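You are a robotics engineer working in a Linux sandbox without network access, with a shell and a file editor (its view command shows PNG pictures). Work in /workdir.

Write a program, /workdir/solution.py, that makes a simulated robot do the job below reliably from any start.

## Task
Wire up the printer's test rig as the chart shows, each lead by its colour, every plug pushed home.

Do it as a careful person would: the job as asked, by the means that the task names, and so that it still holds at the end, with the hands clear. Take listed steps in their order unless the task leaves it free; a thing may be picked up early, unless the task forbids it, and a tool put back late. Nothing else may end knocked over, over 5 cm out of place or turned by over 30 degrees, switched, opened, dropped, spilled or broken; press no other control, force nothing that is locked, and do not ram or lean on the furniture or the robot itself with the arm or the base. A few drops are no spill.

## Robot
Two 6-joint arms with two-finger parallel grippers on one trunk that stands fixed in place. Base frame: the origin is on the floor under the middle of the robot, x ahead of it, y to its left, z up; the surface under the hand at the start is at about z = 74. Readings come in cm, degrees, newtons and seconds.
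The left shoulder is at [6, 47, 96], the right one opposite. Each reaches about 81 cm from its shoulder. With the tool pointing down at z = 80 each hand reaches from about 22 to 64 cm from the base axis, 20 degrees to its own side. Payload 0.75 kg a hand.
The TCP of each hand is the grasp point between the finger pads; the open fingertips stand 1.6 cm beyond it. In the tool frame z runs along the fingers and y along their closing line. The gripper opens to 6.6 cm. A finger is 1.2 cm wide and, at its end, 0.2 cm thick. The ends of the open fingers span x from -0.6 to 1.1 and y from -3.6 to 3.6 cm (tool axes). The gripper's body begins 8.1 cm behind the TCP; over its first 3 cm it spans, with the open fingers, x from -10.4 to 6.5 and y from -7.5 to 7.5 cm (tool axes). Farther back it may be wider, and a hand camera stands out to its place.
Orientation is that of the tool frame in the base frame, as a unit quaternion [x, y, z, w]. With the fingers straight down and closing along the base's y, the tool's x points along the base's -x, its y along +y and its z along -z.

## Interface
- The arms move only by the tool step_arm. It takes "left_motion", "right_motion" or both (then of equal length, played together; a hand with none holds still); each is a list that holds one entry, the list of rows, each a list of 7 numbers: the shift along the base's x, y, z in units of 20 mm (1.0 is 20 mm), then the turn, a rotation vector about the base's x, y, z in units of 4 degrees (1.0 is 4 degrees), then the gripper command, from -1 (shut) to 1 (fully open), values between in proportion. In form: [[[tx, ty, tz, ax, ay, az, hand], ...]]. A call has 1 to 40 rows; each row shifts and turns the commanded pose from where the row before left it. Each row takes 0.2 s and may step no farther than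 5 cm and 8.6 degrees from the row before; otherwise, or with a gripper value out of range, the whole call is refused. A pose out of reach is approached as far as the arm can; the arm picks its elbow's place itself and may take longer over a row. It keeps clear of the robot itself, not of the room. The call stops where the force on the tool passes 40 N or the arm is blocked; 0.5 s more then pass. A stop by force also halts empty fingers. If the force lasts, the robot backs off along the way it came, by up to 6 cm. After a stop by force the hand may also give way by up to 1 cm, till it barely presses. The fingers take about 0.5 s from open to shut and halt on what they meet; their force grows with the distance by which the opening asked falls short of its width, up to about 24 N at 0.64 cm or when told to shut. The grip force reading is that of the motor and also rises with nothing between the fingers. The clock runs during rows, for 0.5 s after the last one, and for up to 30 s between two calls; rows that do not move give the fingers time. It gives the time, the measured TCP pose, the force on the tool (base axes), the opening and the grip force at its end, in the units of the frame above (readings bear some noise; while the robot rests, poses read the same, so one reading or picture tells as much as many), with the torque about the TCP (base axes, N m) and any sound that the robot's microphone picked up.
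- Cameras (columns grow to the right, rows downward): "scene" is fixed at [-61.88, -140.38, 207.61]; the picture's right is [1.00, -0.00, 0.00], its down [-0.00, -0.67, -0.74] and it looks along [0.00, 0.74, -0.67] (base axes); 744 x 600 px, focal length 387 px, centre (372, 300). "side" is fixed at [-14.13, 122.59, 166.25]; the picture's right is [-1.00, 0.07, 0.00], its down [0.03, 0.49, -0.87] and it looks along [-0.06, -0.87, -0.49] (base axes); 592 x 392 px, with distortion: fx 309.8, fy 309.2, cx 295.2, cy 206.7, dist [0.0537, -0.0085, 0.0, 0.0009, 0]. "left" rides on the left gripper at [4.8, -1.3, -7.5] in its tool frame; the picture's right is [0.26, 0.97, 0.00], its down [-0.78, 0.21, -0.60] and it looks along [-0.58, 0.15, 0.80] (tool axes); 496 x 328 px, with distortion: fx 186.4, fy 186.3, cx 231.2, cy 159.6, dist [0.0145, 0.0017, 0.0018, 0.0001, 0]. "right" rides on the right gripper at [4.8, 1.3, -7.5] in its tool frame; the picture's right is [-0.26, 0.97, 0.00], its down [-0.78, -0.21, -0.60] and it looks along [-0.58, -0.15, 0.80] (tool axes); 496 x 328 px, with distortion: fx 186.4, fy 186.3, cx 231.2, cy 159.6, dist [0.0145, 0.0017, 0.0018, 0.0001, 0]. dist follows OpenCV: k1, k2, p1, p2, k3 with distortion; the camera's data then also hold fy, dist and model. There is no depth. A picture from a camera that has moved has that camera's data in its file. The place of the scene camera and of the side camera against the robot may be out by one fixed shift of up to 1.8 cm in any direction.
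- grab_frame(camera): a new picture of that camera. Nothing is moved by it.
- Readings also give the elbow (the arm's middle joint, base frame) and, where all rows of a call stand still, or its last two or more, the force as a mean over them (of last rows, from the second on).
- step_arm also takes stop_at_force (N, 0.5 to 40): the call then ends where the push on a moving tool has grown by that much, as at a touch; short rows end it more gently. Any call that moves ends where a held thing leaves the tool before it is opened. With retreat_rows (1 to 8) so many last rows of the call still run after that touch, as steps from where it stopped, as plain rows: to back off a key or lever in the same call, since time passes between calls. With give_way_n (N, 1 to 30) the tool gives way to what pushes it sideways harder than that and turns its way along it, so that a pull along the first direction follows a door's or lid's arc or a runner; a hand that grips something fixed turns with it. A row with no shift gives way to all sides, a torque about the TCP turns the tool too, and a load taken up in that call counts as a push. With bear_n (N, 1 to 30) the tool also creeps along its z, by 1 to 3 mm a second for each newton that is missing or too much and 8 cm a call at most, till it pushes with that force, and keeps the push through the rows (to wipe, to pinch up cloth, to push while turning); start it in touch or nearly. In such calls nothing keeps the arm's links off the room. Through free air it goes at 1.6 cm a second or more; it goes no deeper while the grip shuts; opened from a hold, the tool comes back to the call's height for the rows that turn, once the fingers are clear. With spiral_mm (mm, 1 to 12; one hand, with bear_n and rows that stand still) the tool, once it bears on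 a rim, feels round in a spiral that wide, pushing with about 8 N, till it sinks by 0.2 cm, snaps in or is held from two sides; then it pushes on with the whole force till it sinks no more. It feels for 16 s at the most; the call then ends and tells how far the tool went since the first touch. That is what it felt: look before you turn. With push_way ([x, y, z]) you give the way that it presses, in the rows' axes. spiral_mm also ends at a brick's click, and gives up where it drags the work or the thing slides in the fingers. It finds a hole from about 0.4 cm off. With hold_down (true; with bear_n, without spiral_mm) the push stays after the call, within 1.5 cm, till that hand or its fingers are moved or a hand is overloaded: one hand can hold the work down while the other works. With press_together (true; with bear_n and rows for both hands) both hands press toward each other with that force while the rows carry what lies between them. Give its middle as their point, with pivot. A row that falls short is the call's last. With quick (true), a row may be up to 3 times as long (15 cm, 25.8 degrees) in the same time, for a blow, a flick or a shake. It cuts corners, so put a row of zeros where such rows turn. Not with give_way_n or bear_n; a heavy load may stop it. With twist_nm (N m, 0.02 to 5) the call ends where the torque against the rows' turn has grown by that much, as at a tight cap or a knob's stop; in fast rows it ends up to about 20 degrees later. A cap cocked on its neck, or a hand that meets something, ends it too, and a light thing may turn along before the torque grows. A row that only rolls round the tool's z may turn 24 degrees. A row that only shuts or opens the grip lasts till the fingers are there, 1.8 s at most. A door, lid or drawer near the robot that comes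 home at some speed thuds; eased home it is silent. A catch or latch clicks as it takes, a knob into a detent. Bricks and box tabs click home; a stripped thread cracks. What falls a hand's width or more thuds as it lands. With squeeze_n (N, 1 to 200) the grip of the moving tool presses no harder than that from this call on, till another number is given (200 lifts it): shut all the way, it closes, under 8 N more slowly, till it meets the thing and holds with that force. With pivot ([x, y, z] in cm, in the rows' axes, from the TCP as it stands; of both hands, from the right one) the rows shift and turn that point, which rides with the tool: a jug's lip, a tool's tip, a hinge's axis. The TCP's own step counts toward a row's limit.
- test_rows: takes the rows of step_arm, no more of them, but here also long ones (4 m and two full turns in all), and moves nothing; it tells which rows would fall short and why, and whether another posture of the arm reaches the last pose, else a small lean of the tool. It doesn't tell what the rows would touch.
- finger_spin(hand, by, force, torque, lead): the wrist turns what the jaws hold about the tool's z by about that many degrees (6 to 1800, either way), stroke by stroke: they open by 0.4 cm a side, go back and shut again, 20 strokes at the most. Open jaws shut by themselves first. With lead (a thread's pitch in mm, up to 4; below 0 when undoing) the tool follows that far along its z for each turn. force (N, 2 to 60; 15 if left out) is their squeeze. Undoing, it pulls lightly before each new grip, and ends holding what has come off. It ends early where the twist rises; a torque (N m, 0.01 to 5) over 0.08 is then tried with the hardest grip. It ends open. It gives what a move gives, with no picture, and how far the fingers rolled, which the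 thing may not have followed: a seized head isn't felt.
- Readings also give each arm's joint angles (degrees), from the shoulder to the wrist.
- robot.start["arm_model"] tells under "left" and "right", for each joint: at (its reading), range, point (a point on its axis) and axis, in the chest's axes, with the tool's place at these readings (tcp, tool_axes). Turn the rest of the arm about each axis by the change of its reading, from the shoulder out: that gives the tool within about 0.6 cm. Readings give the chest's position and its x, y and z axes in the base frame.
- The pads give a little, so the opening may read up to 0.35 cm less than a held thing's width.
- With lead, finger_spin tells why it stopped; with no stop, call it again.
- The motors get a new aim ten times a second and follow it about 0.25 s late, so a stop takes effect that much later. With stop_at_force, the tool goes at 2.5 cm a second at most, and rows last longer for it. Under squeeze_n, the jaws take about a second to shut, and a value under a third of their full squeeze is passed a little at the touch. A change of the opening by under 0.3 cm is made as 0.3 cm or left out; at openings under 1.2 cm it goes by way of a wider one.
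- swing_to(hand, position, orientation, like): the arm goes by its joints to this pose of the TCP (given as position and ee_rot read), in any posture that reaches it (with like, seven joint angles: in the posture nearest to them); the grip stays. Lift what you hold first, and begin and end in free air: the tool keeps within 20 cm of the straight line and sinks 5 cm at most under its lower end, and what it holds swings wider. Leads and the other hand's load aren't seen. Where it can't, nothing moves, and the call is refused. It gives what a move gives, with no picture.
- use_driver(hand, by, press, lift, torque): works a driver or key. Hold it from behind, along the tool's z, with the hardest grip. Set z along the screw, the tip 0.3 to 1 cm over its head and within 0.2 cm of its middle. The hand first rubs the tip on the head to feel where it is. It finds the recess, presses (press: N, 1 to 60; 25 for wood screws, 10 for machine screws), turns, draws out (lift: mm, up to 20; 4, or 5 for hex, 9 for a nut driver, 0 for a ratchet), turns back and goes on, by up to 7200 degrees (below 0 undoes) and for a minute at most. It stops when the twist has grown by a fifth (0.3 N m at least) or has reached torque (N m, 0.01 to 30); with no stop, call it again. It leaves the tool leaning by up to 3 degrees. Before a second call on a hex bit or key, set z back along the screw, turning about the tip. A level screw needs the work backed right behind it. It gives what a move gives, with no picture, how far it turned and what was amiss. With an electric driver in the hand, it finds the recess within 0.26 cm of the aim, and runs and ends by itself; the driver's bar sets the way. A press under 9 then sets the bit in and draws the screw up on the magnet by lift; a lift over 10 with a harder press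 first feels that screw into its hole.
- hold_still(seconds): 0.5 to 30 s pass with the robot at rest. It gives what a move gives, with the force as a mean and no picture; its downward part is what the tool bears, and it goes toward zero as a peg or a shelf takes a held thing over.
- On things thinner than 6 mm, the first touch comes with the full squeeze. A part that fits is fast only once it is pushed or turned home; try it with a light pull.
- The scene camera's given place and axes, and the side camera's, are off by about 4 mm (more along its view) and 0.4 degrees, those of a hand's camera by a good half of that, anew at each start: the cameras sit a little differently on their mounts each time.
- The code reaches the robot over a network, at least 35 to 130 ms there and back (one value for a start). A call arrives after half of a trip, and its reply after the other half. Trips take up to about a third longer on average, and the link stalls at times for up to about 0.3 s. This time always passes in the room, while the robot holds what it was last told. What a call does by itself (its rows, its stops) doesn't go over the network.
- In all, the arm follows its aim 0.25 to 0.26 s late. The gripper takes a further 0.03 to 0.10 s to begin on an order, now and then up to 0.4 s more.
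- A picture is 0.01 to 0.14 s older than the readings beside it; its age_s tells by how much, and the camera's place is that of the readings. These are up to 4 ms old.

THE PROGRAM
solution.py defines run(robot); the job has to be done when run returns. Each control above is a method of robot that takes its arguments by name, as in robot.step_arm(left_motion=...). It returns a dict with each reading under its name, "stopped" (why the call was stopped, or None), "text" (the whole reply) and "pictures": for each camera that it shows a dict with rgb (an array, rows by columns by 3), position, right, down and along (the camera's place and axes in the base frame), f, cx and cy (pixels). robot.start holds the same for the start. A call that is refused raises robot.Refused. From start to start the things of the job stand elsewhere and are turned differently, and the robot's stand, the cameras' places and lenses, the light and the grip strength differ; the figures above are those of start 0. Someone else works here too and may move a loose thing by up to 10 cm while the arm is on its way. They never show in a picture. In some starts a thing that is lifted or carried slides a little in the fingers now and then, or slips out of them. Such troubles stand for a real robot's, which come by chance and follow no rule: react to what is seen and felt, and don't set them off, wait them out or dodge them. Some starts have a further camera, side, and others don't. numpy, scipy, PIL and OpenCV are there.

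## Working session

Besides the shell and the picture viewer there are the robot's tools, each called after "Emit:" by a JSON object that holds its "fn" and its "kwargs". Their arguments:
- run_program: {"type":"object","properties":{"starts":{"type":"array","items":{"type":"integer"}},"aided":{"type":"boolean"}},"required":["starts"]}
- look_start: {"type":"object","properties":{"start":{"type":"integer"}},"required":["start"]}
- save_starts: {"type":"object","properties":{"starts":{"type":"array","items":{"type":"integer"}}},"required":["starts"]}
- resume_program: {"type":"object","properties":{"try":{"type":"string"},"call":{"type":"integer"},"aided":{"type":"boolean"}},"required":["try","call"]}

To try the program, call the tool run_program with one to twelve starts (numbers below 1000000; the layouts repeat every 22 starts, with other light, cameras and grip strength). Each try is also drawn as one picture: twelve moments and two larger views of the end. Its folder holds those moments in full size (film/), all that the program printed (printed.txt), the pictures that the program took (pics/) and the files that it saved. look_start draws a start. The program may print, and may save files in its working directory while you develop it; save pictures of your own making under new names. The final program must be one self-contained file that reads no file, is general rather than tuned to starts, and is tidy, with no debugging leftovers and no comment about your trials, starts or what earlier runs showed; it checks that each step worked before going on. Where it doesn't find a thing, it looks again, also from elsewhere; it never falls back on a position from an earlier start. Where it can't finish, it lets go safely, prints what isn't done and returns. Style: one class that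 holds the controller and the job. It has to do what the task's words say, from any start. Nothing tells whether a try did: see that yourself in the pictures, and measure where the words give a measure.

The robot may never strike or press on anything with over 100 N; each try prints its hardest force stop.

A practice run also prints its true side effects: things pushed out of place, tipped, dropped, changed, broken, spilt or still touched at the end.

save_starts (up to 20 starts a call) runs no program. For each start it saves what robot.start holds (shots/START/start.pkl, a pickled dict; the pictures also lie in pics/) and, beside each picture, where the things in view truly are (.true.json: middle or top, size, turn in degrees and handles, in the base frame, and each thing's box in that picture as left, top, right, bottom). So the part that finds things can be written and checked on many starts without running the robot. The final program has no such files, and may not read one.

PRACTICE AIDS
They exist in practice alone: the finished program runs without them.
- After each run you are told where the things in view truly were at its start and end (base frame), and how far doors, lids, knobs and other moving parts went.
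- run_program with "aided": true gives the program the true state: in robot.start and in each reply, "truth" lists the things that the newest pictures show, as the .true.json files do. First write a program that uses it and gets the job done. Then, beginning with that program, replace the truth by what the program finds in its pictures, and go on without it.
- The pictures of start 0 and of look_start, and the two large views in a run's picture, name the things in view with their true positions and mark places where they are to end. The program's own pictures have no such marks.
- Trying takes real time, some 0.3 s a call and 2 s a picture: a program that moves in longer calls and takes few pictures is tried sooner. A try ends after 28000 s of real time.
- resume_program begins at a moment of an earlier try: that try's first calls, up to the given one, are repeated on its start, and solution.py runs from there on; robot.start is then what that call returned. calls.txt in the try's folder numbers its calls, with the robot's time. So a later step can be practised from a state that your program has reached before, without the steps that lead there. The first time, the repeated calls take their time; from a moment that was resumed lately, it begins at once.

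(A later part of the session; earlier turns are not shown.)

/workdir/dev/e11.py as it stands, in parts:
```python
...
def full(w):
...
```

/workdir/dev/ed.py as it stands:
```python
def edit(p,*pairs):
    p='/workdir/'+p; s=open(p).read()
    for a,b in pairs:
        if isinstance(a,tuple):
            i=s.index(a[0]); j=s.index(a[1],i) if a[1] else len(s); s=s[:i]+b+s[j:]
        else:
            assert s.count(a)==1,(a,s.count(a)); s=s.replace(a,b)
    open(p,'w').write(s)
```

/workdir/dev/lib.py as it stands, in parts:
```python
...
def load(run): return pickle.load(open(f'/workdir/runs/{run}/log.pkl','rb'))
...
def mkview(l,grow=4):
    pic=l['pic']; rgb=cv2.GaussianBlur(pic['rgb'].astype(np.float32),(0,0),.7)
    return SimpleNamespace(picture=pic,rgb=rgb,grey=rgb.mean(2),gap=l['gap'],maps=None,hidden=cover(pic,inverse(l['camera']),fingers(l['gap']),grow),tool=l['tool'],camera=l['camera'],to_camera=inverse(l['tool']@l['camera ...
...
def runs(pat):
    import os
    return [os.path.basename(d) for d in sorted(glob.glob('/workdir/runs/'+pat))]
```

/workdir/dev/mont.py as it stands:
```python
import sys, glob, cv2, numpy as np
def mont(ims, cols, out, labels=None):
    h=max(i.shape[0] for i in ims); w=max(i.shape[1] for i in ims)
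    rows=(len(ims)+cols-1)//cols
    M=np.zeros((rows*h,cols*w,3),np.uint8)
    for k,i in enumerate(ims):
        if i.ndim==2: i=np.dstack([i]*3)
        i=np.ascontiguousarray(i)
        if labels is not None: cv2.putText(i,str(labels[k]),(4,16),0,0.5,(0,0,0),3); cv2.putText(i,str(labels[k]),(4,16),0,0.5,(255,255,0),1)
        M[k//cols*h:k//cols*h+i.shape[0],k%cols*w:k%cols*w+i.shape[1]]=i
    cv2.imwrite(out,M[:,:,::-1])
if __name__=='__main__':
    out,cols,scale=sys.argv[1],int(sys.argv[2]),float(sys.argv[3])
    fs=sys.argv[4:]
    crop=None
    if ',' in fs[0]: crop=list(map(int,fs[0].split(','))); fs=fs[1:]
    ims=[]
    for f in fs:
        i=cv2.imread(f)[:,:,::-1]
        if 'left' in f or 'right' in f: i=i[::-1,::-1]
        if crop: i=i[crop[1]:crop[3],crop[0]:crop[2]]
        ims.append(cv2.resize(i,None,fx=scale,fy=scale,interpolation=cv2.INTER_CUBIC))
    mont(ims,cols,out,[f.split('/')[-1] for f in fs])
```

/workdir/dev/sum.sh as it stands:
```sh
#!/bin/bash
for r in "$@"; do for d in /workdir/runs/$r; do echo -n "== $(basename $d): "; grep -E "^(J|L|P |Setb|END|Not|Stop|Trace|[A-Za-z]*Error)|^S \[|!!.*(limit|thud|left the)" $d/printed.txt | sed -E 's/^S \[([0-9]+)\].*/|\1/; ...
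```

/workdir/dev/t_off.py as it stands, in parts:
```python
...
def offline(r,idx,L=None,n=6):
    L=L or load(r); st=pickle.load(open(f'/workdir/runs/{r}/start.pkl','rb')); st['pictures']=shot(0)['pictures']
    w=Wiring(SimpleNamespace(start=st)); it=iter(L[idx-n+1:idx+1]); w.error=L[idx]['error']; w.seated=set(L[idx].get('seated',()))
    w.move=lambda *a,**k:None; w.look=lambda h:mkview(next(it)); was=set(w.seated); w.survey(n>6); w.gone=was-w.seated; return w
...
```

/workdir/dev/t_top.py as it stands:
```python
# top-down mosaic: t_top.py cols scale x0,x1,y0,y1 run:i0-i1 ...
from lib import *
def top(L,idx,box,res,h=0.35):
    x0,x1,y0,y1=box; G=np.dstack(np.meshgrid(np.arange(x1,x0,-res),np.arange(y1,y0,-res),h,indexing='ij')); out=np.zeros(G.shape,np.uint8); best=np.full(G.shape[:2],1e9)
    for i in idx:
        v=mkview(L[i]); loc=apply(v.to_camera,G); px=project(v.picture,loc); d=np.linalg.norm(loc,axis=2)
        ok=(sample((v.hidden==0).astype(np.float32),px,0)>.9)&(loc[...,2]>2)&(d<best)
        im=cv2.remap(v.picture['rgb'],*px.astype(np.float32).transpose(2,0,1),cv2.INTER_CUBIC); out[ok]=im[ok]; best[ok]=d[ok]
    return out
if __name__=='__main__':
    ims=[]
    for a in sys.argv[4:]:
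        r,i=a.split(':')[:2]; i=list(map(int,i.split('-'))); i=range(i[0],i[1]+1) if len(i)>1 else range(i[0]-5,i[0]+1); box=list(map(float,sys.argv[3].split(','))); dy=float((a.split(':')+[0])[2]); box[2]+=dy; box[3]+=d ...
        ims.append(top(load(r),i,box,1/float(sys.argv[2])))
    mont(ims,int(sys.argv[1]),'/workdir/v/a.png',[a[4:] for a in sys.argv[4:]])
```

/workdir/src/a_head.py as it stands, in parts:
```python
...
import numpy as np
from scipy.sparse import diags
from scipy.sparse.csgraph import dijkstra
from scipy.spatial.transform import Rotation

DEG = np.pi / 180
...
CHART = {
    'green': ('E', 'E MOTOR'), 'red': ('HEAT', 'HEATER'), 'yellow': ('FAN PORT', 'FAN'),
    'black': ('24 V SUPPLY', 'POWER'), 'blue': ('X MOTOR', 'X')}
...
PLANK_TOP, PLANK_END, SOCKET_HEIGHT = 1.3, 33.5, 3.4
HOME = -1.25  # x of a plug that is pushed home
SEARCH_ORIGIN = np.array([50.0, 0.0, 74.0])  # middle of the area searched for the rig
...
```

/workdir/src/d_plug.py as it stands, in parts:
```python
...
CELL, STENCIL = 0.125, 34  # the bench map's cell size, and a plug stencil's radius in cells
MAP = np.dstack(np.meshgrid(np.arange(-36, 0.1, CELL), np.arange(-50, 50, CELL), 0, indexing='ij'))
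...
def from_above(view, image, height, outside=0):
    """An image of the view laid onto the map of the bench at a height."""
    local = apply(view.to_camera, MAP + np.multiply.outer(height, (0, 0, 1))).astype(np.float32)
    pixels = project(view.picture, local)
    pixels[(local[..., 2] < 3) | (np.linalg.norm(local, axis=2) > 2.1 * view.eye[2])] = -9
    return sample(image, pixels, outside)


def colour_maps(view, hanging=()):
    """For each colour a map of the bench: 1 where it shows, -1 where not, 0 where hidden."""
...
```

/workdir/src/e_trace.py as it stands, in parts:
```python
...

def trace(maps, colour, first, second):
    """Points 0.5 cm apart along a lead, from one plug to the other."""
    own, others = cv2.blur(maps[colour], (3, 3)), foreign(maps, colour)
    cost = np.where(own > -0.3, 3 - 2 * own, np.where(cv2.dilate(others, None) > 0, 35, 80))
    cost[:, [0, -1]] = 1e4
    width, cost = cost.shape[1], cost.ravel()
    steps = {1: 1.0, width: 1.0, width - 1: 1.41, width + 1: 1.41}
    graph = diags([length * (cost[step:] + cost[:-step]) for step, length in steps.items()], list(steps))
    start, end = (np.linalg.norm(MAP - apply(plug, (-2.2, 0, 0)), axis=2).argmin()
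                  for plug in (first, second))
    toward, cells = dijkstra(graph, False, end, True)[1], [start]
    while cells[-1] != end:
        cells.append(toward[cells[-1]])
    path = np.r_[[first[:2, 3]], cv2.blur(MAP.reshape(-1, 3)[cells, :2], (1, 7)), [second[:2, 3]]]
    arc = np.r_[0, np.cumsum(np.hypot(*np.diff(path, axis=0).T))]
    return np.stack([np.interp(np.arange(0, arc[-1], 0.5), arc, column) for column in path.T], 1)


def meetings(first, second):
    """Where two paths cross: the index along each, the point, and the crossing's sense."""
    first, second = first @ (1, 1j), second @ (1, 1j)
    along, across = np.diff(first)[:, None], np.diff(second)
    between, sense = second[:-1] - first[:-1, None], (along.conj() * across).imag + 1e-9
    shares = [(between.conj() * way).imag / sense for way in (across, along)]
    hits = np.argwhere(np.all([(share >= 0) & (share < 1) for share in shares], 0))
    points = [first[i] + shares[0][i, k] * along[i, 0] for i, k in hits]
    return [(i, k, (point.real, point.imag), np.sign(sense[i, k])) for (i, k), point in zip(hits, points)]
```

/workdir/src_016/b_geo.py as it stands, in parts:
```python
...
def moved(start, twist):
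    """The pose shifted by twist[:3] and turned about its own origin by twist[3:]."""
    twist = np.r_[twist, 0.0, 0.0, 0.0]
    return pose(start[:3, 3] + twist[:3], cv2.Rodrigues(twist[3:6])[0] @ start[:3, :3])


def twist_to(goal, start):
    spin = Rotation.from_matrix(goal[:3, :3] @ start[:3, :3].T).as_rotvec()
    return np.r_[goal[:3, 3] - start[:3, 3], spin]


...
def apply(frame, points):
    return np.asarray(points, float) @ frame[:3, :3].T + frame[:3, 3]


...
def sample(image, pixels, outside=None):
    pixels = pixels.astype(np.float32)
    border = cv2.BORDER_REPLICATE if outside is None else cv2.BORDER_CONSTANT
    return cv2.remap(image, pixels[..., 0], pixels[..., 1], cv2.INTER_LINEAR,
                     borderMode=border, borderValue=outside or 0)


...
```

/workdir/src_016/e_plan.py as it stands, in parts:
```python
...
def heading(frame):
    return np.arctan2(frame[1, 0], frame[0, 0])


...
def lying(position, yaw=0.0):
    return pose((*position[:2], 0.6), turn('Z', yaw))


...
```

Emit:
{"fn": "run_program", "kwargs": {"starts": [0,7,12,13,15], "aided": true}}

```text
start 0: the program ran to its end; ended at 92 s after 69 calls; force stops 0; side effects: none; picture: runs/018_start0/film.png
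truly, at the start (base frame, cm): black lead middle [37.4, 6.6, 74.3]; black plug middle [46.2, 14.7, 74.6], turned -59.0 degrees; black plug middle [48.7, 10.4, 74.6], turned -59.0 degrees; blue lead middle [38.7, 31.0, 74.3]; blue plug middle [49.7, 35.7, 74.6], turned -79.0 degrees; blue plug middle [50.6, 30.8, 74.6], turned -79.0 degrees; green lead middle [31.6, -5.3, 74.4]; green plug middle [42.9, -8.9, 74.6], turned -121.0 degrees; green plug middle [40.3, -13.4, 74.6], turned -121.0 degrees; red lead middle [36.8, -30.5, 74.3]; red plug middle [48.1, -26.2, 74.6], turned -81.0 degrees; red plug middle [48.8, -31.1, 74.6], turned -81.0 degrees; yellow lead middle [34.6, -7.1, 74.4]; yellow plug middle [43.2, 1.2, 74.6], turned -60.0 degrees; yellow plug middle [46.0, -3.0, 74.6], turned -58.0 degrees; thumb nut middle [41.5, 47.0, 74.5], turned -90.0 degrees
truly, at the end (base frame, cm): black lead middle [37.4, 6.6, 74.3]; black plug middle [46.2, 14.7, 74.6], turned -59.0 degrees; black plug middle [48.7, 10.4, 74.6], turned -59.0 degrees; blue lead middle [38.7, 31.0, 74.3]; blue plug middle [49.7, 35.7, 74.6], turned -79.0 degrees; blue plug middle [50.6, 30.8, 74.6], turned -79.0 degrees; green lead middle [32.8, -15.7, 74.3]; green plug middle [43.9, -15.8, 74.6], turned -71.0 degrees; red lead middle [36.8, -30.5, 74.3]; red plug middle [48.1, -26.2, 74.6], turned -81.0 degrees; red plug middle [48.8, -31.1, 74.6], turned -81.0 degrees; yellow lead middle [35.8, -8.2, 76.0]; yellow plug middle [44.4, -0.4, 74.9], turned -140.0 degrees; yellow plug middle [46.9, -4.0, 74.8], turned -27.0 degrees; star nut middle [45.5, -46.5, 74.6], turned -70.0 degrees; star nut middle [45.5, -53.0, 74.6], turned -90.0 degrees

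start 7: the program crashed; ended at 20 s after 24 calls; force stops 0; side effects: none; picture: runs/018_start7/film.png
truly, at the start (base frame, cm): black lead middle [38.1, 16.3, 74.4]; black plug middle [48.0, 22.8, 74.6], turned -68.0 degrees; black plug middle [50.0, 18.2, 74.6], turned -68.0 degrees; blue lead middle [33.5, 45.6, 74.3]; blue plug middle [45.3, 44.6, 74.6], turned -107.0 degrees; blue plug middle [43.8, 39.8, 74.6], turned -107.0 degrees; green lead middle [28.2, -4.6, 74.3]; green plug middle [37.9, 2.2, 74.6], turned -67.0 degrees; green plug middle [39.9, -2.4, 74.6], turned -67.0 degrees; red lead middle [37.9, -17.6, 74.3]; red plug middle [49.0, -13.0, 74.6], turned -79.0 degrees; red plug middle [50.0, -17.9, 74.6], turned -79.0 degrees; yellow lead middle [35.3, 12.0, 74.3]; yellow plug middle [47.3, 13.1, 74.6], turned -96.0 degrees; yellow plug middle [46.7, 8.1, 74.6], turned -96.0 degrees; star nut middle [45.5, -36.5, 74.6], turned -70.0 degrees
truly, at the end (base frame, cm): black lead middle [38.1, 16.3, 74.4]; black plug middle [48.0, 22.8, 74.6], turned -68.0 degrees; black plug middle [50.0, 18.2, 74.6], turned -68.0 degrees; blue lead middle [33.5, 45.6, 74.3]; blue plug middle [45.3, 44.6, 74.6], turned -107.0 degrees; blue plug middle [43.8, 39.8, 74.6], turned -107.0 degrees; green lead middle [28.2, -4.6, 74.3]; green plug middle [37.9, 2.2, 74.6], turned -67.0 degrees; green plug middle [39.9, -2.4, 74.6], turned -67.0 degrees; red lead middle [37.9, -17.6, 74.3]; red plug middle [49.0, -13.0, 74.6], turned -79.0 degrees; red plug middle [50.0, -17.9, 74.6], turned -79.0 degrees; yellow lead middle [35.3, 12.0, 74.3]; yellow plug middle [47.3, 13.1, 74.6], turned -96.0 degrees; yellow plug middle [46.7,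 8.1, 74.6], turned -96.0 degrees; thumb nut middle [41.5, 57.0, 74.5], turned -90.0 degrees
                                                                                                                                                                                                                                                                                                                                                                                                                                                                                                                                                                                                                                                                                                                                                                                                                                                                                                                                                                                                                                                                                                                                                                                                                                                                                                                                                                                                                                                                                                                                                                                                                                                                                            
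Traceback (most recent call last):
  File "solution.py", line 1387, in run
    w.calibrate_cameras(); w.find_rig(); P,n=full(w)
                                             ~~~~^^^
  File "solution.py", line 1375, in full
    w.move({h:[w.station(h,-19,y,12,-22)] for h,y in zip(SIDES,pair)})
    ~~~~~~^^^^^^^^^^^^^^^^^^^^^^^^^^^^^^^^^^^^^^^^^^^^^^^^^^^^^^^^^^^^
  File "solution.py", line 1339, in move
    try: super().move(paths, speed, force)
         ~~~~~~~~~~~~^^^^^^^^^^^^^^^^^^^^^
  File "solution.py", line 750, in move
    raise RuntimeError(f'a pose is out of the {hand} hand\'s reach')
RuntimeError: a pose is out of the right hand's reach

start 12: the program crashed; ended at 45 s after 42 calls; force stops 0; side effects: none; picture: runs/018_start12/film.png
truly, at the start (base frame, cm): black lead middle [34.0, -4.0, 74.3]; black plug middle [40.9, 6.0, 74.6], turned -45.0 degrees; black plug middle [44.0, 2.0, 74.6], turned -49.0 degrees; blue lead middle [32.0, 15.7, 74.3]; blue plug middle [43.3, 19.3, 74.6], turned -84.0 degrees; blue plug middle [43.8, 14.3, 74.6], turned -84.0 degrees; green lead middle [29.8, -19.1, 74.3]; green plug middle [41.8, -18.4, 74.6], turned -98.0 degrees; green plug middle [40.8, -23.2, 74.6], turned -99.0 degrees; red lead middle [29.1, -24.8, 74.4]; red plug middle [40.5, -27.8, 74.6], turned -117.0 degrees; red plug middle [38.8, -32.3, 74.6], turned -117.0 degrees; yellow lead middle [30.5, -0.4, 74.4]; yellow plug middle [41.9, -3.5, 74.6], turned -114.0 degrees; yellow plug middle [40.5, -7.2, 74.6], turned -116.0 degrees; thumb nut middle [36.5, 42.0, 74.5], turned -90.0 degrees
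truly, at the end (base frame, cm): black lead middle [34.0, -4.0, 74.3]; black plug middle [40.9, 6.0, 74.6], turned -45.0 degrees; black plug middle [44.0, 2.0, 74.6], turned -48.0 degrees; blue lead middle [32.0, 15.7, 74.3]; blue plug middle [43.8, 14.3, 74.6], turned -84.0 degrees; green lead middle [29.8, -19.1, 74.3]; green plug middle [41.8, -18.4, 74.6], turned -98.0 degrees; green plug middle [40.8, -23.2, 74.6], turned -99.0 degrees; red lead middle [29.1, -24.8, 74.4]; red plug middle [40.5, -27.8, 74.6], turned -117.0 degrees; red plug middle [38.8, -32.3, 74.6], turned -117.0 degrees; yellow lead middle [30.3, -0.7, 74.4]; yellow plug middle [41.9, -3.5, 74.6], turned -114.0 degrees; yellow plug middle [40.3, -7.0, 74.6], turned -112.0 degrees; hot end fan middle [48.0, 43.5, 74.5], turned -105.0 degrees; fan shroud middle [50.0, 54.0, 75.5], turned -78.0 degrees
                                                                                                                                                                                                                                                                                                                                                                                                                                                                                                                                                                                                                                                                                                                                                                                                                                                                                                                                                                                                                                                                                                                                                                                                                                                                                                                                                                                                                                                                                                                                                                      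                                              
Traceback (most recent call last):
  File "solution.py", line 1406, in run
    w.move({hand:[moved(tool,(*frame[:2,0]*d,z)) for d,z in ((1,6),(4,13),(9,19),(11,25))]},1.0); w.look(hand); robot.hold_still(seconds=6); robot.grab_frame(camera='scene')
    ~~~~~~^^^^^^^^^^^^^^^^^^^^^^^^^^^^^^^^^^^^^^^^^^^^^^^^^^^^^^^^^^^^^^^^^^^^^^^^^^^^^^^^^^^^^^
  File "solution.py", line 1339, in move
    try: super().move(paths, speed, force)
         ~~~~~~~~~~~~^^^^^^^^^^^^^^^^^^^^^
  File "solution.py", line 773, in move
    raise RuntimeError(f'a move was stopped ({self.reading["stopped"]})')
RuntimeError: a move was stopped (stopped in row 5 (right hand): the held thing left the tool; the commanded pose is now the measured one)

start 13: the program ran to its end; ended at 97 s after 69 calls; force stops 0; side effects: none; picture: runs/018_start13/film.png
truly, at the start (base frame, cm): black lead middle [27.1, 7.8, 74.4]; black plug middle [38.0, 13.4, 74.6], turned -74.0 degrees; black plug middle [38.7, 8.3, 74.6], turned -72.0 degrees; blue lead middle [36.5, 32.6, 74.3]; blue plug middle [48.4, 33.1, 74.6], turned -100.0 degrees; blue plug middle [47.6, 28.1, 74.6], turned -100.0 degrees; green lead middle [32.3, 0.0, 74.5]; green plug middle [43.2, -5.3, 74.6], turned -129.0 degrees; green plug middle [39.8, -9.1, 74.6], turned -126.0 degrees; red lead middle [34.7, -22.6, 74.3]; red plug middle [46.5, -25.0, 74.6], turned -114.0 degrees; red plug middle [44.5, -29.6, 74.6], turned -114.0 degrees; yellow lead middle [35.9, 0.2, 74.4]; yellow plug middle [46.2, 6.4, 74.6], turned -72.0 degrees; yellow plug middle [47.9, 1.8, 74.6], turned -70.0 degrees; star nut middle [45.5, -46.5, 74.6], turned -70.0 degrees
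truly, at the end (base frame, cm): black lead middle [32.2, 0.6, 74.5]; black plug middle [37.2, 12.1, 74.6], turned -31.0 degrees; black plug middle [41.0, 7.7, 74.6], turned -36.0 degrees; blue lead middle [36.5, 32.6, 74.3]; blue plug middle [48.4, 33.1, 74.6], turned -100.0 degrees; blue plug middle [47.6, 28.1, 74.6], turned -100.0 degrees; green lead middle [34.9, -11.0, 74.3]; green plug middle [46.0, -12.6, 74.6], turned -109.0 degrees; green plug middle [46.1, -15.6, 74.6], turned -106.0 degrees; red lead middle [34.7, -22.6, 74.3]; red plug middle [46.5, -25.0, 74.6], turned -114.0 degrees; red plug middle [44.5, -29.6, 74.6], turned -114.0 degrees; yellow lead middle [35.8, 0.4, 74.3]; yellow plug middle [46.2, 6.4, 74.6], turned -72.0 degrees; yellow plug middle [47.9, 1.8, 74.6], turned -71.0 degrees; star nut middle [45.5, -53.0, 74.6], turned -90.0 degrees

start 15: the program crashed; ended at 19 s after 24 calls; force stops 0; side effects: none; picture: runs/018_start15/film.png
truly, at the start (base frame, cm): black lead middle [32.6, 22.3, 74.4]; black plug middle [43.9, 26.2, 74.6], turned -81.0 degrees; black plug middle [44.5, 21.2, 74.6], turned -84.0 degrees; blue lead middle [34.1, 29.5, 74.3]; blue plug middle [44.0, 36.1, 74.6], turned -68.0 degrees; blue plug middle [45.8, 31.4, 74.6], turned -68.0 degrees; green lead middle [33.3, 2.5, 74.3]; green plug middle [44.9, -0.3, 74.6], turned -116.0 degrees; green plug middle [42.7, -4.8, 74.6], turned -116.0 degrees; red lead middle [38.1, -11.8, 74.3]; red plug middle [50.1, -12.5, 74.6], turned -105.0 degrees; red plug middle [48.8, -17.3, 74.6], turned -105.0 degrees; yellow lead middle [31.6, 16.5, 74.4]; yellow plug middle [44.0, 13.3, 74.6], turned -111.0 degrees; yellow plug middle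 [40.3, 9.4, 74.6], turned -110.0 degrees; star nut middle [45.5, -41.5, 74.6], turned -70.0 degrees
truly, at the end (base frame, cm): black lead middle [32.6, 22.3, 74.4]; black plug middle [43.9, 26.2, 74.6], turned -81.0 degrees; black plug middle [44.5, 21.2, 74.6], turned -84.0 degrees; blue lead middle [34.1, 29.5, 74.3]; blue plug middle [44.0, 36.1, 74.6], turned -68.0 degrees; blue plug middle [45.8, 31.4, 74.6], turned -68.0 degrees; green lead middle [33.3, 2.5, 74.3]; green plug middle [44.9, -0.3, 74.6], turned -116.0 degrees; green plug middle [42.7, -4.8, 74.6], turned -116.0 degrees; red lead middle [38.1, -11.8, 74.3]; red plug middle [50.1, -12.5, 74.6], turned -105.0 degrees; red plug middle [48.8, -17.3, 74.6], turned -105.0 degrees; yellow lead middle [31.6, 16.5, 74.4]; yellow plug middle [44.0, 13.3, 74.6], turned -111.0 degrees; yellow plug middle [40.3, 9.4, 74.6], turned -110.0 degrees; thumb nut middle [41.5, 52.0, 74.5], turned -90.0 degrees
                                                                                                                                                                                                                                                                                                                                                                                                                                                                                                                                                                                                                                                                                                                                                                                                                                                                                                                                                                                                                                                                                                                                                                                                                                                                                                                                                                                                                                                                      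                                                                                                                                                                                                                      
Traceback (most recent call last):
  File "solution.py", line 1387, in run
    w.calibrate_cameras(); w.find_rig(); P,n=full(w)
                                             ~~~~^^^
  File "solution.py", line 1375, in full
    w.move({h:[w.station(h,-19,y,12,-22)] for h,y in zip(SIDES,pair)})
    ~~~~~~^^^^^^^^^^^^^^^^^^^^^^^^^^^^^^^^^^^^^^^^^^^^^^^^^^^^^^^^^^^^
  File "solution.py", line 1339, in move
    try: super().move(paths, speed, force)
         ~~~~~~~~~~~~^^^^^^^^^^^^^^^^^^^^^
  File "solution.py", line 750, in move
    raise RuntimeError(f'a pose is out of the {hand} hand\'s reach')
RuntimeError: a pose is out of the right hand's reach
```

```bash
cd /workdir/dev; ./sum.sh '018*'; python3 t_top.py 3 11 -36,0,-23,23 018_start0:20-31:-5 018_start7:20-31 018_start12:20-31 018_start13:20-31 018_start15:20-31:8
```

```text
== 018_start0: |9 X 15  | gre3.5 yel34.5 -1 1.0/0.0 | gre9.0 yel9.0 1 0.0/1.0 | gre29.0 yel15.5 -1 1.0/0.1 | gre35.5 yel28.5 1 1.0/0.0 green right 39 42 (-27,-2,-151) 19.293039909584657 lane (-9,-19,0) w 0.32 w 0.3 |25 X 31  
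== 018_start12: |9 X 15  | gre23.5 red19.0 -1 0.9/0.0 | gre30.5 red11.5 1 0.0/1.0 | yel4.0 bla10.5 -1 1.0/0.0 | yel5.5 bla9.0 1 1.0/0.0 yellow right 41 41 (-25,6,-119) 18.947204644919616 lane (-7,-8,0) w 0.22 LEFT Traceback (most recent call last): RuntimeError: a move was stopped 
== 018_start13: |9 X 15  | gre5.5 yel32.0 -1 0.8/0.9 | gre11.5 yel12.0 1 1.0/0.1 | gre27.5 yel18.5 -1 0.0/1.0 | gre33.0 yel26.0 1 0.0/1.0 | gre16.5 bla28.5 -1 0.2/0.8 | gre21.5 bla24.5 1 1.0/0.0 green right 47 41 (-27,0,118) 18.958504529630876 lane (-7,-11,0) w 0.17 w 0.17 |25 X 31  | yel7.5 bla37.5 -1 0.0/0.0 | yel25.0 bla27.5 1 0.0/0.7 
== 018_start15: |9 Traceback (most recent call last): RuntimeError: a pose is out of the right hand's reach 
== 018_start7: |9 Traceback (most recent call last): RuntimeError: a pose is out of the right hand's reach Traceback (most recent call last):
  File "/workdir/dev/t_top.py", line 14, in <module>
    ims.append(top(load(r),i,box,1/float(sys.argv[2])))
               ~~~^^^^^^^^^^^^^^^^^^^^^^^^^^^^^^^^^^^^
  File "/workdir/dev/t_top.py", line 6, in top
    v=mkview(L[i]); loc=apply(v.to_camera,G); px=project(v.picture,loc); d=np.linalg.norm(loc,axis=2)
             ~^^^
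IndexError: list index out of range
```

View /workdir/v/a.png

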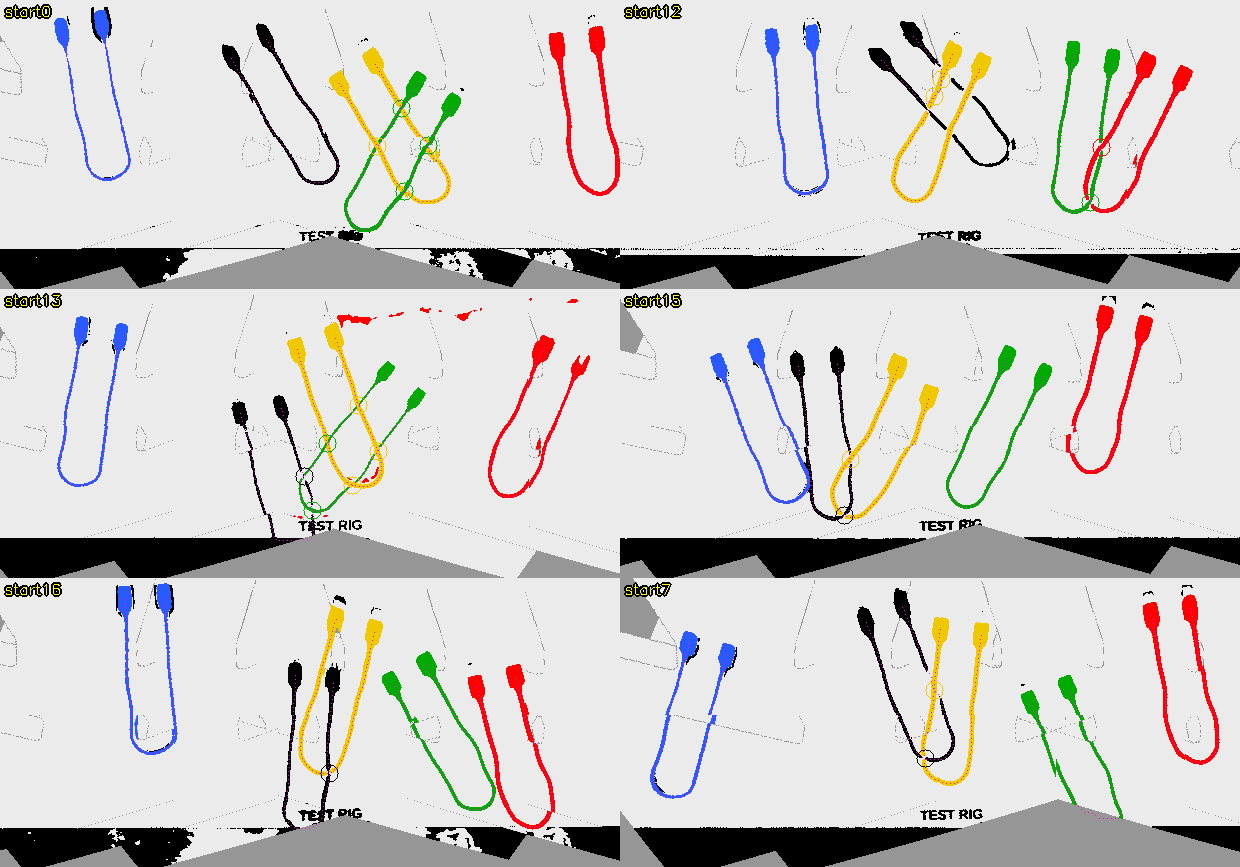

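```bash
cd /workdir/dev; python3 t_top.py 2 12 -36,0,-23,23 018_start0:20-31:-5 018_start13:20-31; cp ../v/a.png ../v/b.png; python3 - <<'E'
from lib import *
ims=[]
for r,i in (('018_start0',16),('018_start12',16),('018_start13',16),('018_start0',17),('018_start13',17),('018_start13',18)): ims.append(np.ascontiguousarray(load(r)[i]['pic']['rgb'][::-1,::-1][:,60:428]))
mont(ims,3,'/workdir/v/a.png',list('abcdef'))
a,b=cv2.imread('/workdir/v/a.png'),cv2.imread('/workdir/v/b.png'); cv2.imwrite('/workdir/v/a.png',np.vstack([b,a]))
E
```

```text
(no output)
```

View /workdir/v/a.png

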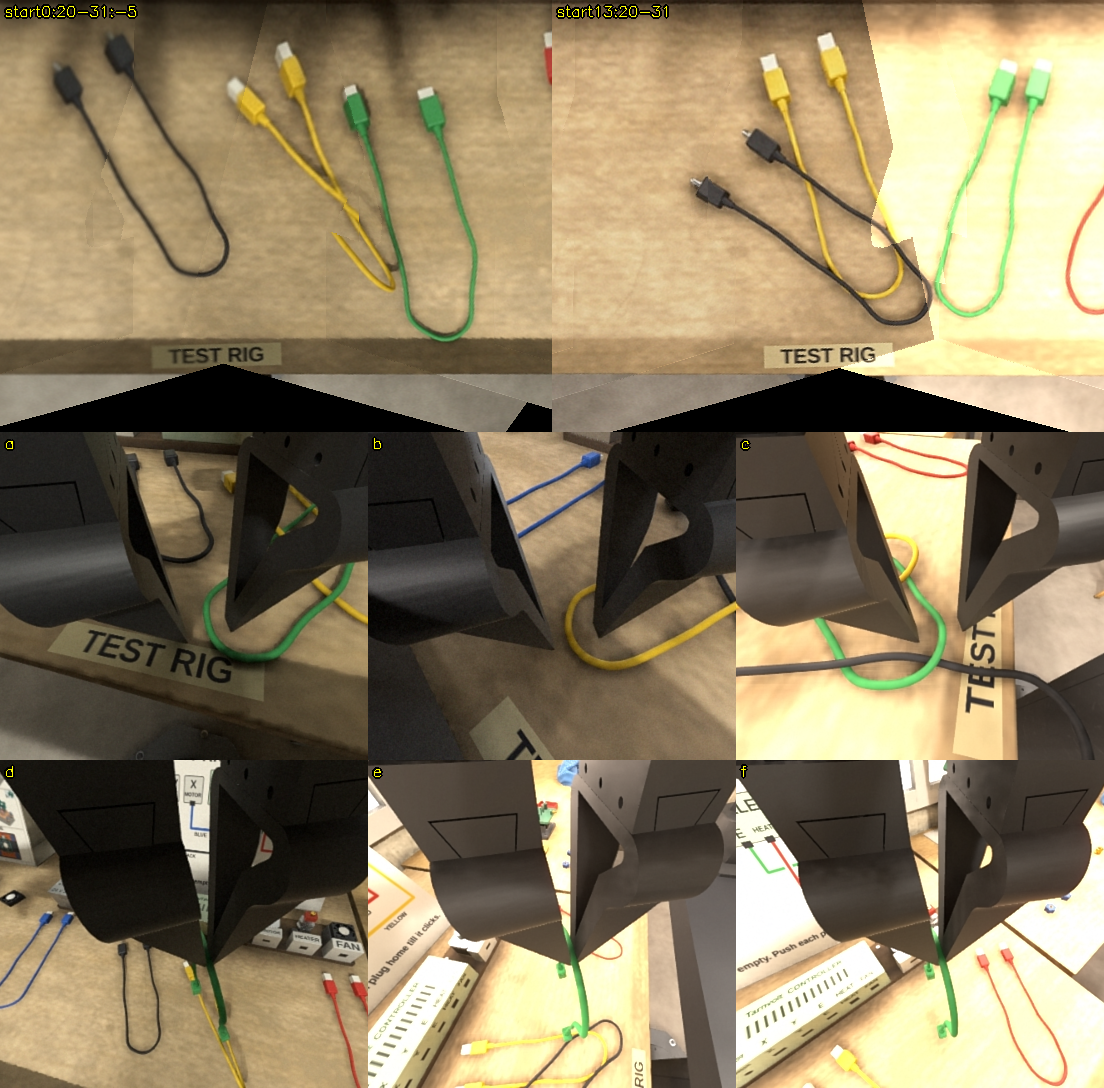

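```bash
cd /workdir/dev; cat > t_lay.py <<'E'
from lib import *
import re
COL=dict(blu=(40,90,255),gre=(0,170,0),red=(255,0,0),yel=(230,180,0),bla=(0,0,0)); ims={}; S=3.3
for r in runs('015*')+runs('016*'):
    n=int(r.split('start')[1])%22; l=next(l for l in open(f'../runs/{r}/printed.txt') if l.startswith('S ['))
    im=np.full((int(37*S),int(76*S),3),240,np.uint8); px=lambda p:np.int32((np.array([0,38])-p[:,:2])[:,::-1]*S*8)
    for c in COL:
        P=[lying((float(x),float(y)),float(a)*DEG) for x,y,a in re.findall(c+r'\((-?\d+),(-?\d+),(-?\d+)\)',l)]
        if len(P)<2: print(r,c,len(P)); continue
        F=moved(P[0],twist_to(P[1],P[0])/2); a=np.linspace(0,np.pi,9)
        cv2.polylines(im,[px(np.r_[[P[0][:3,3]],apply(F,np.c_[-16.8-2.5*np.sin(a),2.5*np.cos(a),0*a]),[P[1][:3,3]]])],False,COL[c],1,cv2.LINE_AA,3)
    im[:,-1]=0; im[-1]=0; ims[n]=im
mont([ims[n] for n in sorted(ims)],5,'/workdir/v/a.png',[str(n) for n in sorted(ims)])
E
python3 t_lay.py
```

```text
(no output)
```

View /workdir/v/a.png

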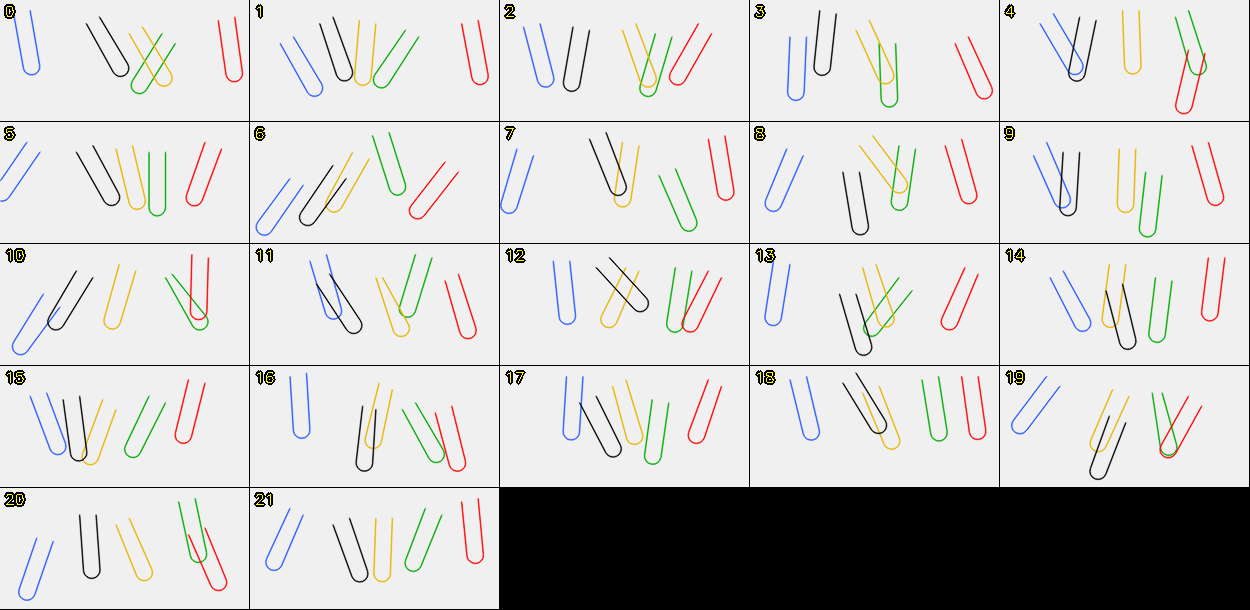

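```bash
cd /workdir/dev; ./job.sh 018_start12 9 | grep -E "settle|gap"; ./job.sh 018_start0 9 | grep -E "settle|gap 0"; ./job.sh 018_start13 9 | grep -E "settle|gap 0"; python3 - <<'E'
from ed import *
edit('src/a_head.py',("from scipy.sparse import diags\nfrom scipy.sparse.csgraph import dijkstra\n",""))
edit('src/e_trace.py',(("def trace","def meetings"),'''def on_map(shows, points):
    return sample(shows, (points[..., :2] - MAP[0, 0, :2])[..., ::-1] / CELL)


def between(first, second):
    """The frame of a lead that lies in a hairpin: between its plugs and pointing as they do."""
    return lying((first + second)[:2, 3] / 2, heading(first + second))


def trace(shows, left, right):
    """Points about 0.5 cm apart along a hairpin, drawn to where the map shows its cable."""
    angles = np.linspace(0, np.pi, 17)
    bend = apply(between(left, right), np.c_[-16.8 - 2.5 * np.sin(angles), 2.5 * np.cos(angles), 0 * angles])
    path = np.r_[np.linspace(left[:3, 3], bend[0], 34), bend[1:-1],
                 np.linspace(bend[-1], right[:3, 3], 34)][:, :2]
    for reach, smoothing in ((2.2, 3.0), (0.7, 1.5)):
        normals = np.gradient(cv2.blur(path, (1, 5)), axis=0)[:, ::-1] * (1, -1)
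        offsets = np.arange(-reach, reach + 0.01, 0.05)
        grid = path[:, None] + (normals / np.hypot(*normals.T)[:, None])[:, None] * offsets[:, None]
        score = np.maximum(on_map(shows, grid), 0) * (grid[..., 0] > BENCH_EDGE)
        score = cv2.GaussianBlur(score, (0, 0), 4, sigmaY=smoothing) - 0.02 * offsets ** 2
        path = grid[np.arange(len(path)), score.argmax(1)]
    return path


'''))
edit('src/a_head.py',("HOME = -1.25","BENCH_EDGE = -30.5\nHOME = -1.25"))
E
cat > t_tr.py <<'E'
from t_off import *
from itertools import combinations
COL=dict(blue=(40,90,255),green=(0,170,0),red=(255,0,0),yellow=(240,200,0),black=(0,0,0)); ims=[]; N=[]
for r,i0 in [(r,9) for r in runs('017*')]+[('018_start13',25),('018_start0',25)]:
    L=load(r); w=offline(r,i0,L); V=[mkview(l) for l in L[i0-5:i0+7]]
    layers=np.array([np.dstack([*colour_maps(v).values(),from_above(v,np.log(v.rgb+8),0.6)]) for v in V])
    far=[np.linalg.norm(MAP-v.eye,axis=2)+99*(cv2.dilate(np.uint8(l[...,0]==0),np.ones((5,5)))) for v,l in zip(V,layers)]
    M=np.take_along_axis(layers,np.argmin(far,0)[None,...,None],0)[0]; maps={c:M[...,k].copy() for k,c in enumerate(('blue','green','red','yellow','black'))}; photo=M[...,5:].copy()
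    P={c:trace(maps[c],*e) for c in CHART if len(e:=[p.pose for p in w.plugs if p.colour==c])==2}
    im=np.uint8(np.clip(np.exp(photo)-8,0,255)); px=lambda p:np.int32(((np.array(p)-MAP[0,0,:2])/CELL+.5)[...,::-1])
    for c in P:
        for q in px(P[c]): cv2.circle(im,q,0,(255,0,255))
    s=''
    def dev(path,i):
        f=on_map(photo,cv2.resize(path[max(i-4,0):i+6],(2,40))[None])[0]; m=f[12:28]
        return np.minimum(np.linalg.norm(m-f[:8].mean(0),axis=1),np.linalg.norm(m-f[-8:].mean(0),axis=1)).max()
    for a,b in combinations(P,2):
        for i,k,p,sg in meetings(P[a],P[b]):
            s+=f' | {a[:3]}{i/2} {b[:3]}{k/2} {dev(P[a],i):.2f}/{dev(P[b],k):.2f}'
    print(r,s); ims.append(np.ascontiguousarray(im[::-1,-170:170:-1])); N.append(r[4:])
mont(ims,3,'/workdir/v/a.png',N)
E
python3 t_tr.py
```

```text
 settle err [-0.1 -0.34 -1.17] [-0.6 0.2 0.2] f [-0.5, -1.7, 5.7] g 2.41 
 settle err [-0.29 -0.1 -0.22] [-0.4 0.7 -0.6] f [1.9, 2.7, -4.6] g 2.41 
 settle err [-0.07 -0.08 -0.18] [-0.5 -0.1 -0.2] f [1.7, 7.1, -3.4] g 2.41 
 settle err [-0.01 -0.1 0.25] [0.4 0.2 0.2] f [0.1, -0.6, 4.9] g 2.41 
 settle err [0.12 0.07 0.3 ] [ 0.1 -0. -0. ] f [-3.1, -10.9, 5.5] g 2.41 
 gap 0 0.22
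 settle err [-0.09 0.24 0.1 ] [ 0.1 -0.2 -0. ] f [-3.8, -9.5, 1.7] g 2.36 
 settle err [-0.27 0.12 0.06] [0.4 0.1 0.1] f [0.1, -0.9, 1.5] g 2.36 
 gap 0 0.32
 settle err [ 0.06 -0.03 -0.16] [-0.1 0.2 0.2] f [0.8, 2.3, 1.0] g 2.44 
 settle err [ 0.08 -0.25 0.04] [-0.4 -0.1 -0.3] f [-0.4, -3.2, 2.5] g 2.44 
 gap 0 0.17
017_start0  | gre3.5 yel34.0 0.16/0.76 | gre9.0 yel9.0 0.90/0.06 | gre28.5 yel15.5 0.14/0.93 | gre35.0 yel28.5 0.12/0.96
017_start12  | gre23.0 red19.0 0.28/1.02 | gre30.0 red11.5 0.94/0.07 | yel2.0 bla34.5 0.39/1.37 | yel7.5 bla8.0 1.53/0.19 | yel31.5 bla12.0 0.04/1.62 | yel37.0 bla31.0 0.04/1.69
017_start13  | gre5.0 yel31.5 0.17/0.88 | gre11.0 yel12.0 0.10/0.88 | gre27.5 yel18.5 0.95/0.06 | gre32.5 yel26.0 0.68/0.31 | gre16.0 bla31.5 0.95/0.29 | gre21.5 bla27.0 0.13/0.87
017_start15  | yel11.5 bla28.5 0.06/1.46 | yel18.0 bla20.5 1.79/0.20
017_start16  | yel21.5 bla29.0 1.65/0.17
017_start7  | yel6.5 bla30.5 0.13/1.41 | yel16.0 bla18.0 1.52/0.18
018_start13  | yel7.5 bla36.5 1.61/0.20 | yel16.0 bla11.5 0.79/0.08 | yel17.5 bla13.0 1.07/0.16 | yel25.5 bla27.0 1.53/0.94 | yel26.5 bla27.5 0.84/0.90 | yel26.5 bla28.0 0.84/1.55
018_start0  | gre7.0 yel27.5 0.12/0.79 | gre13.0 yel20.5 0.14/0.91
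```

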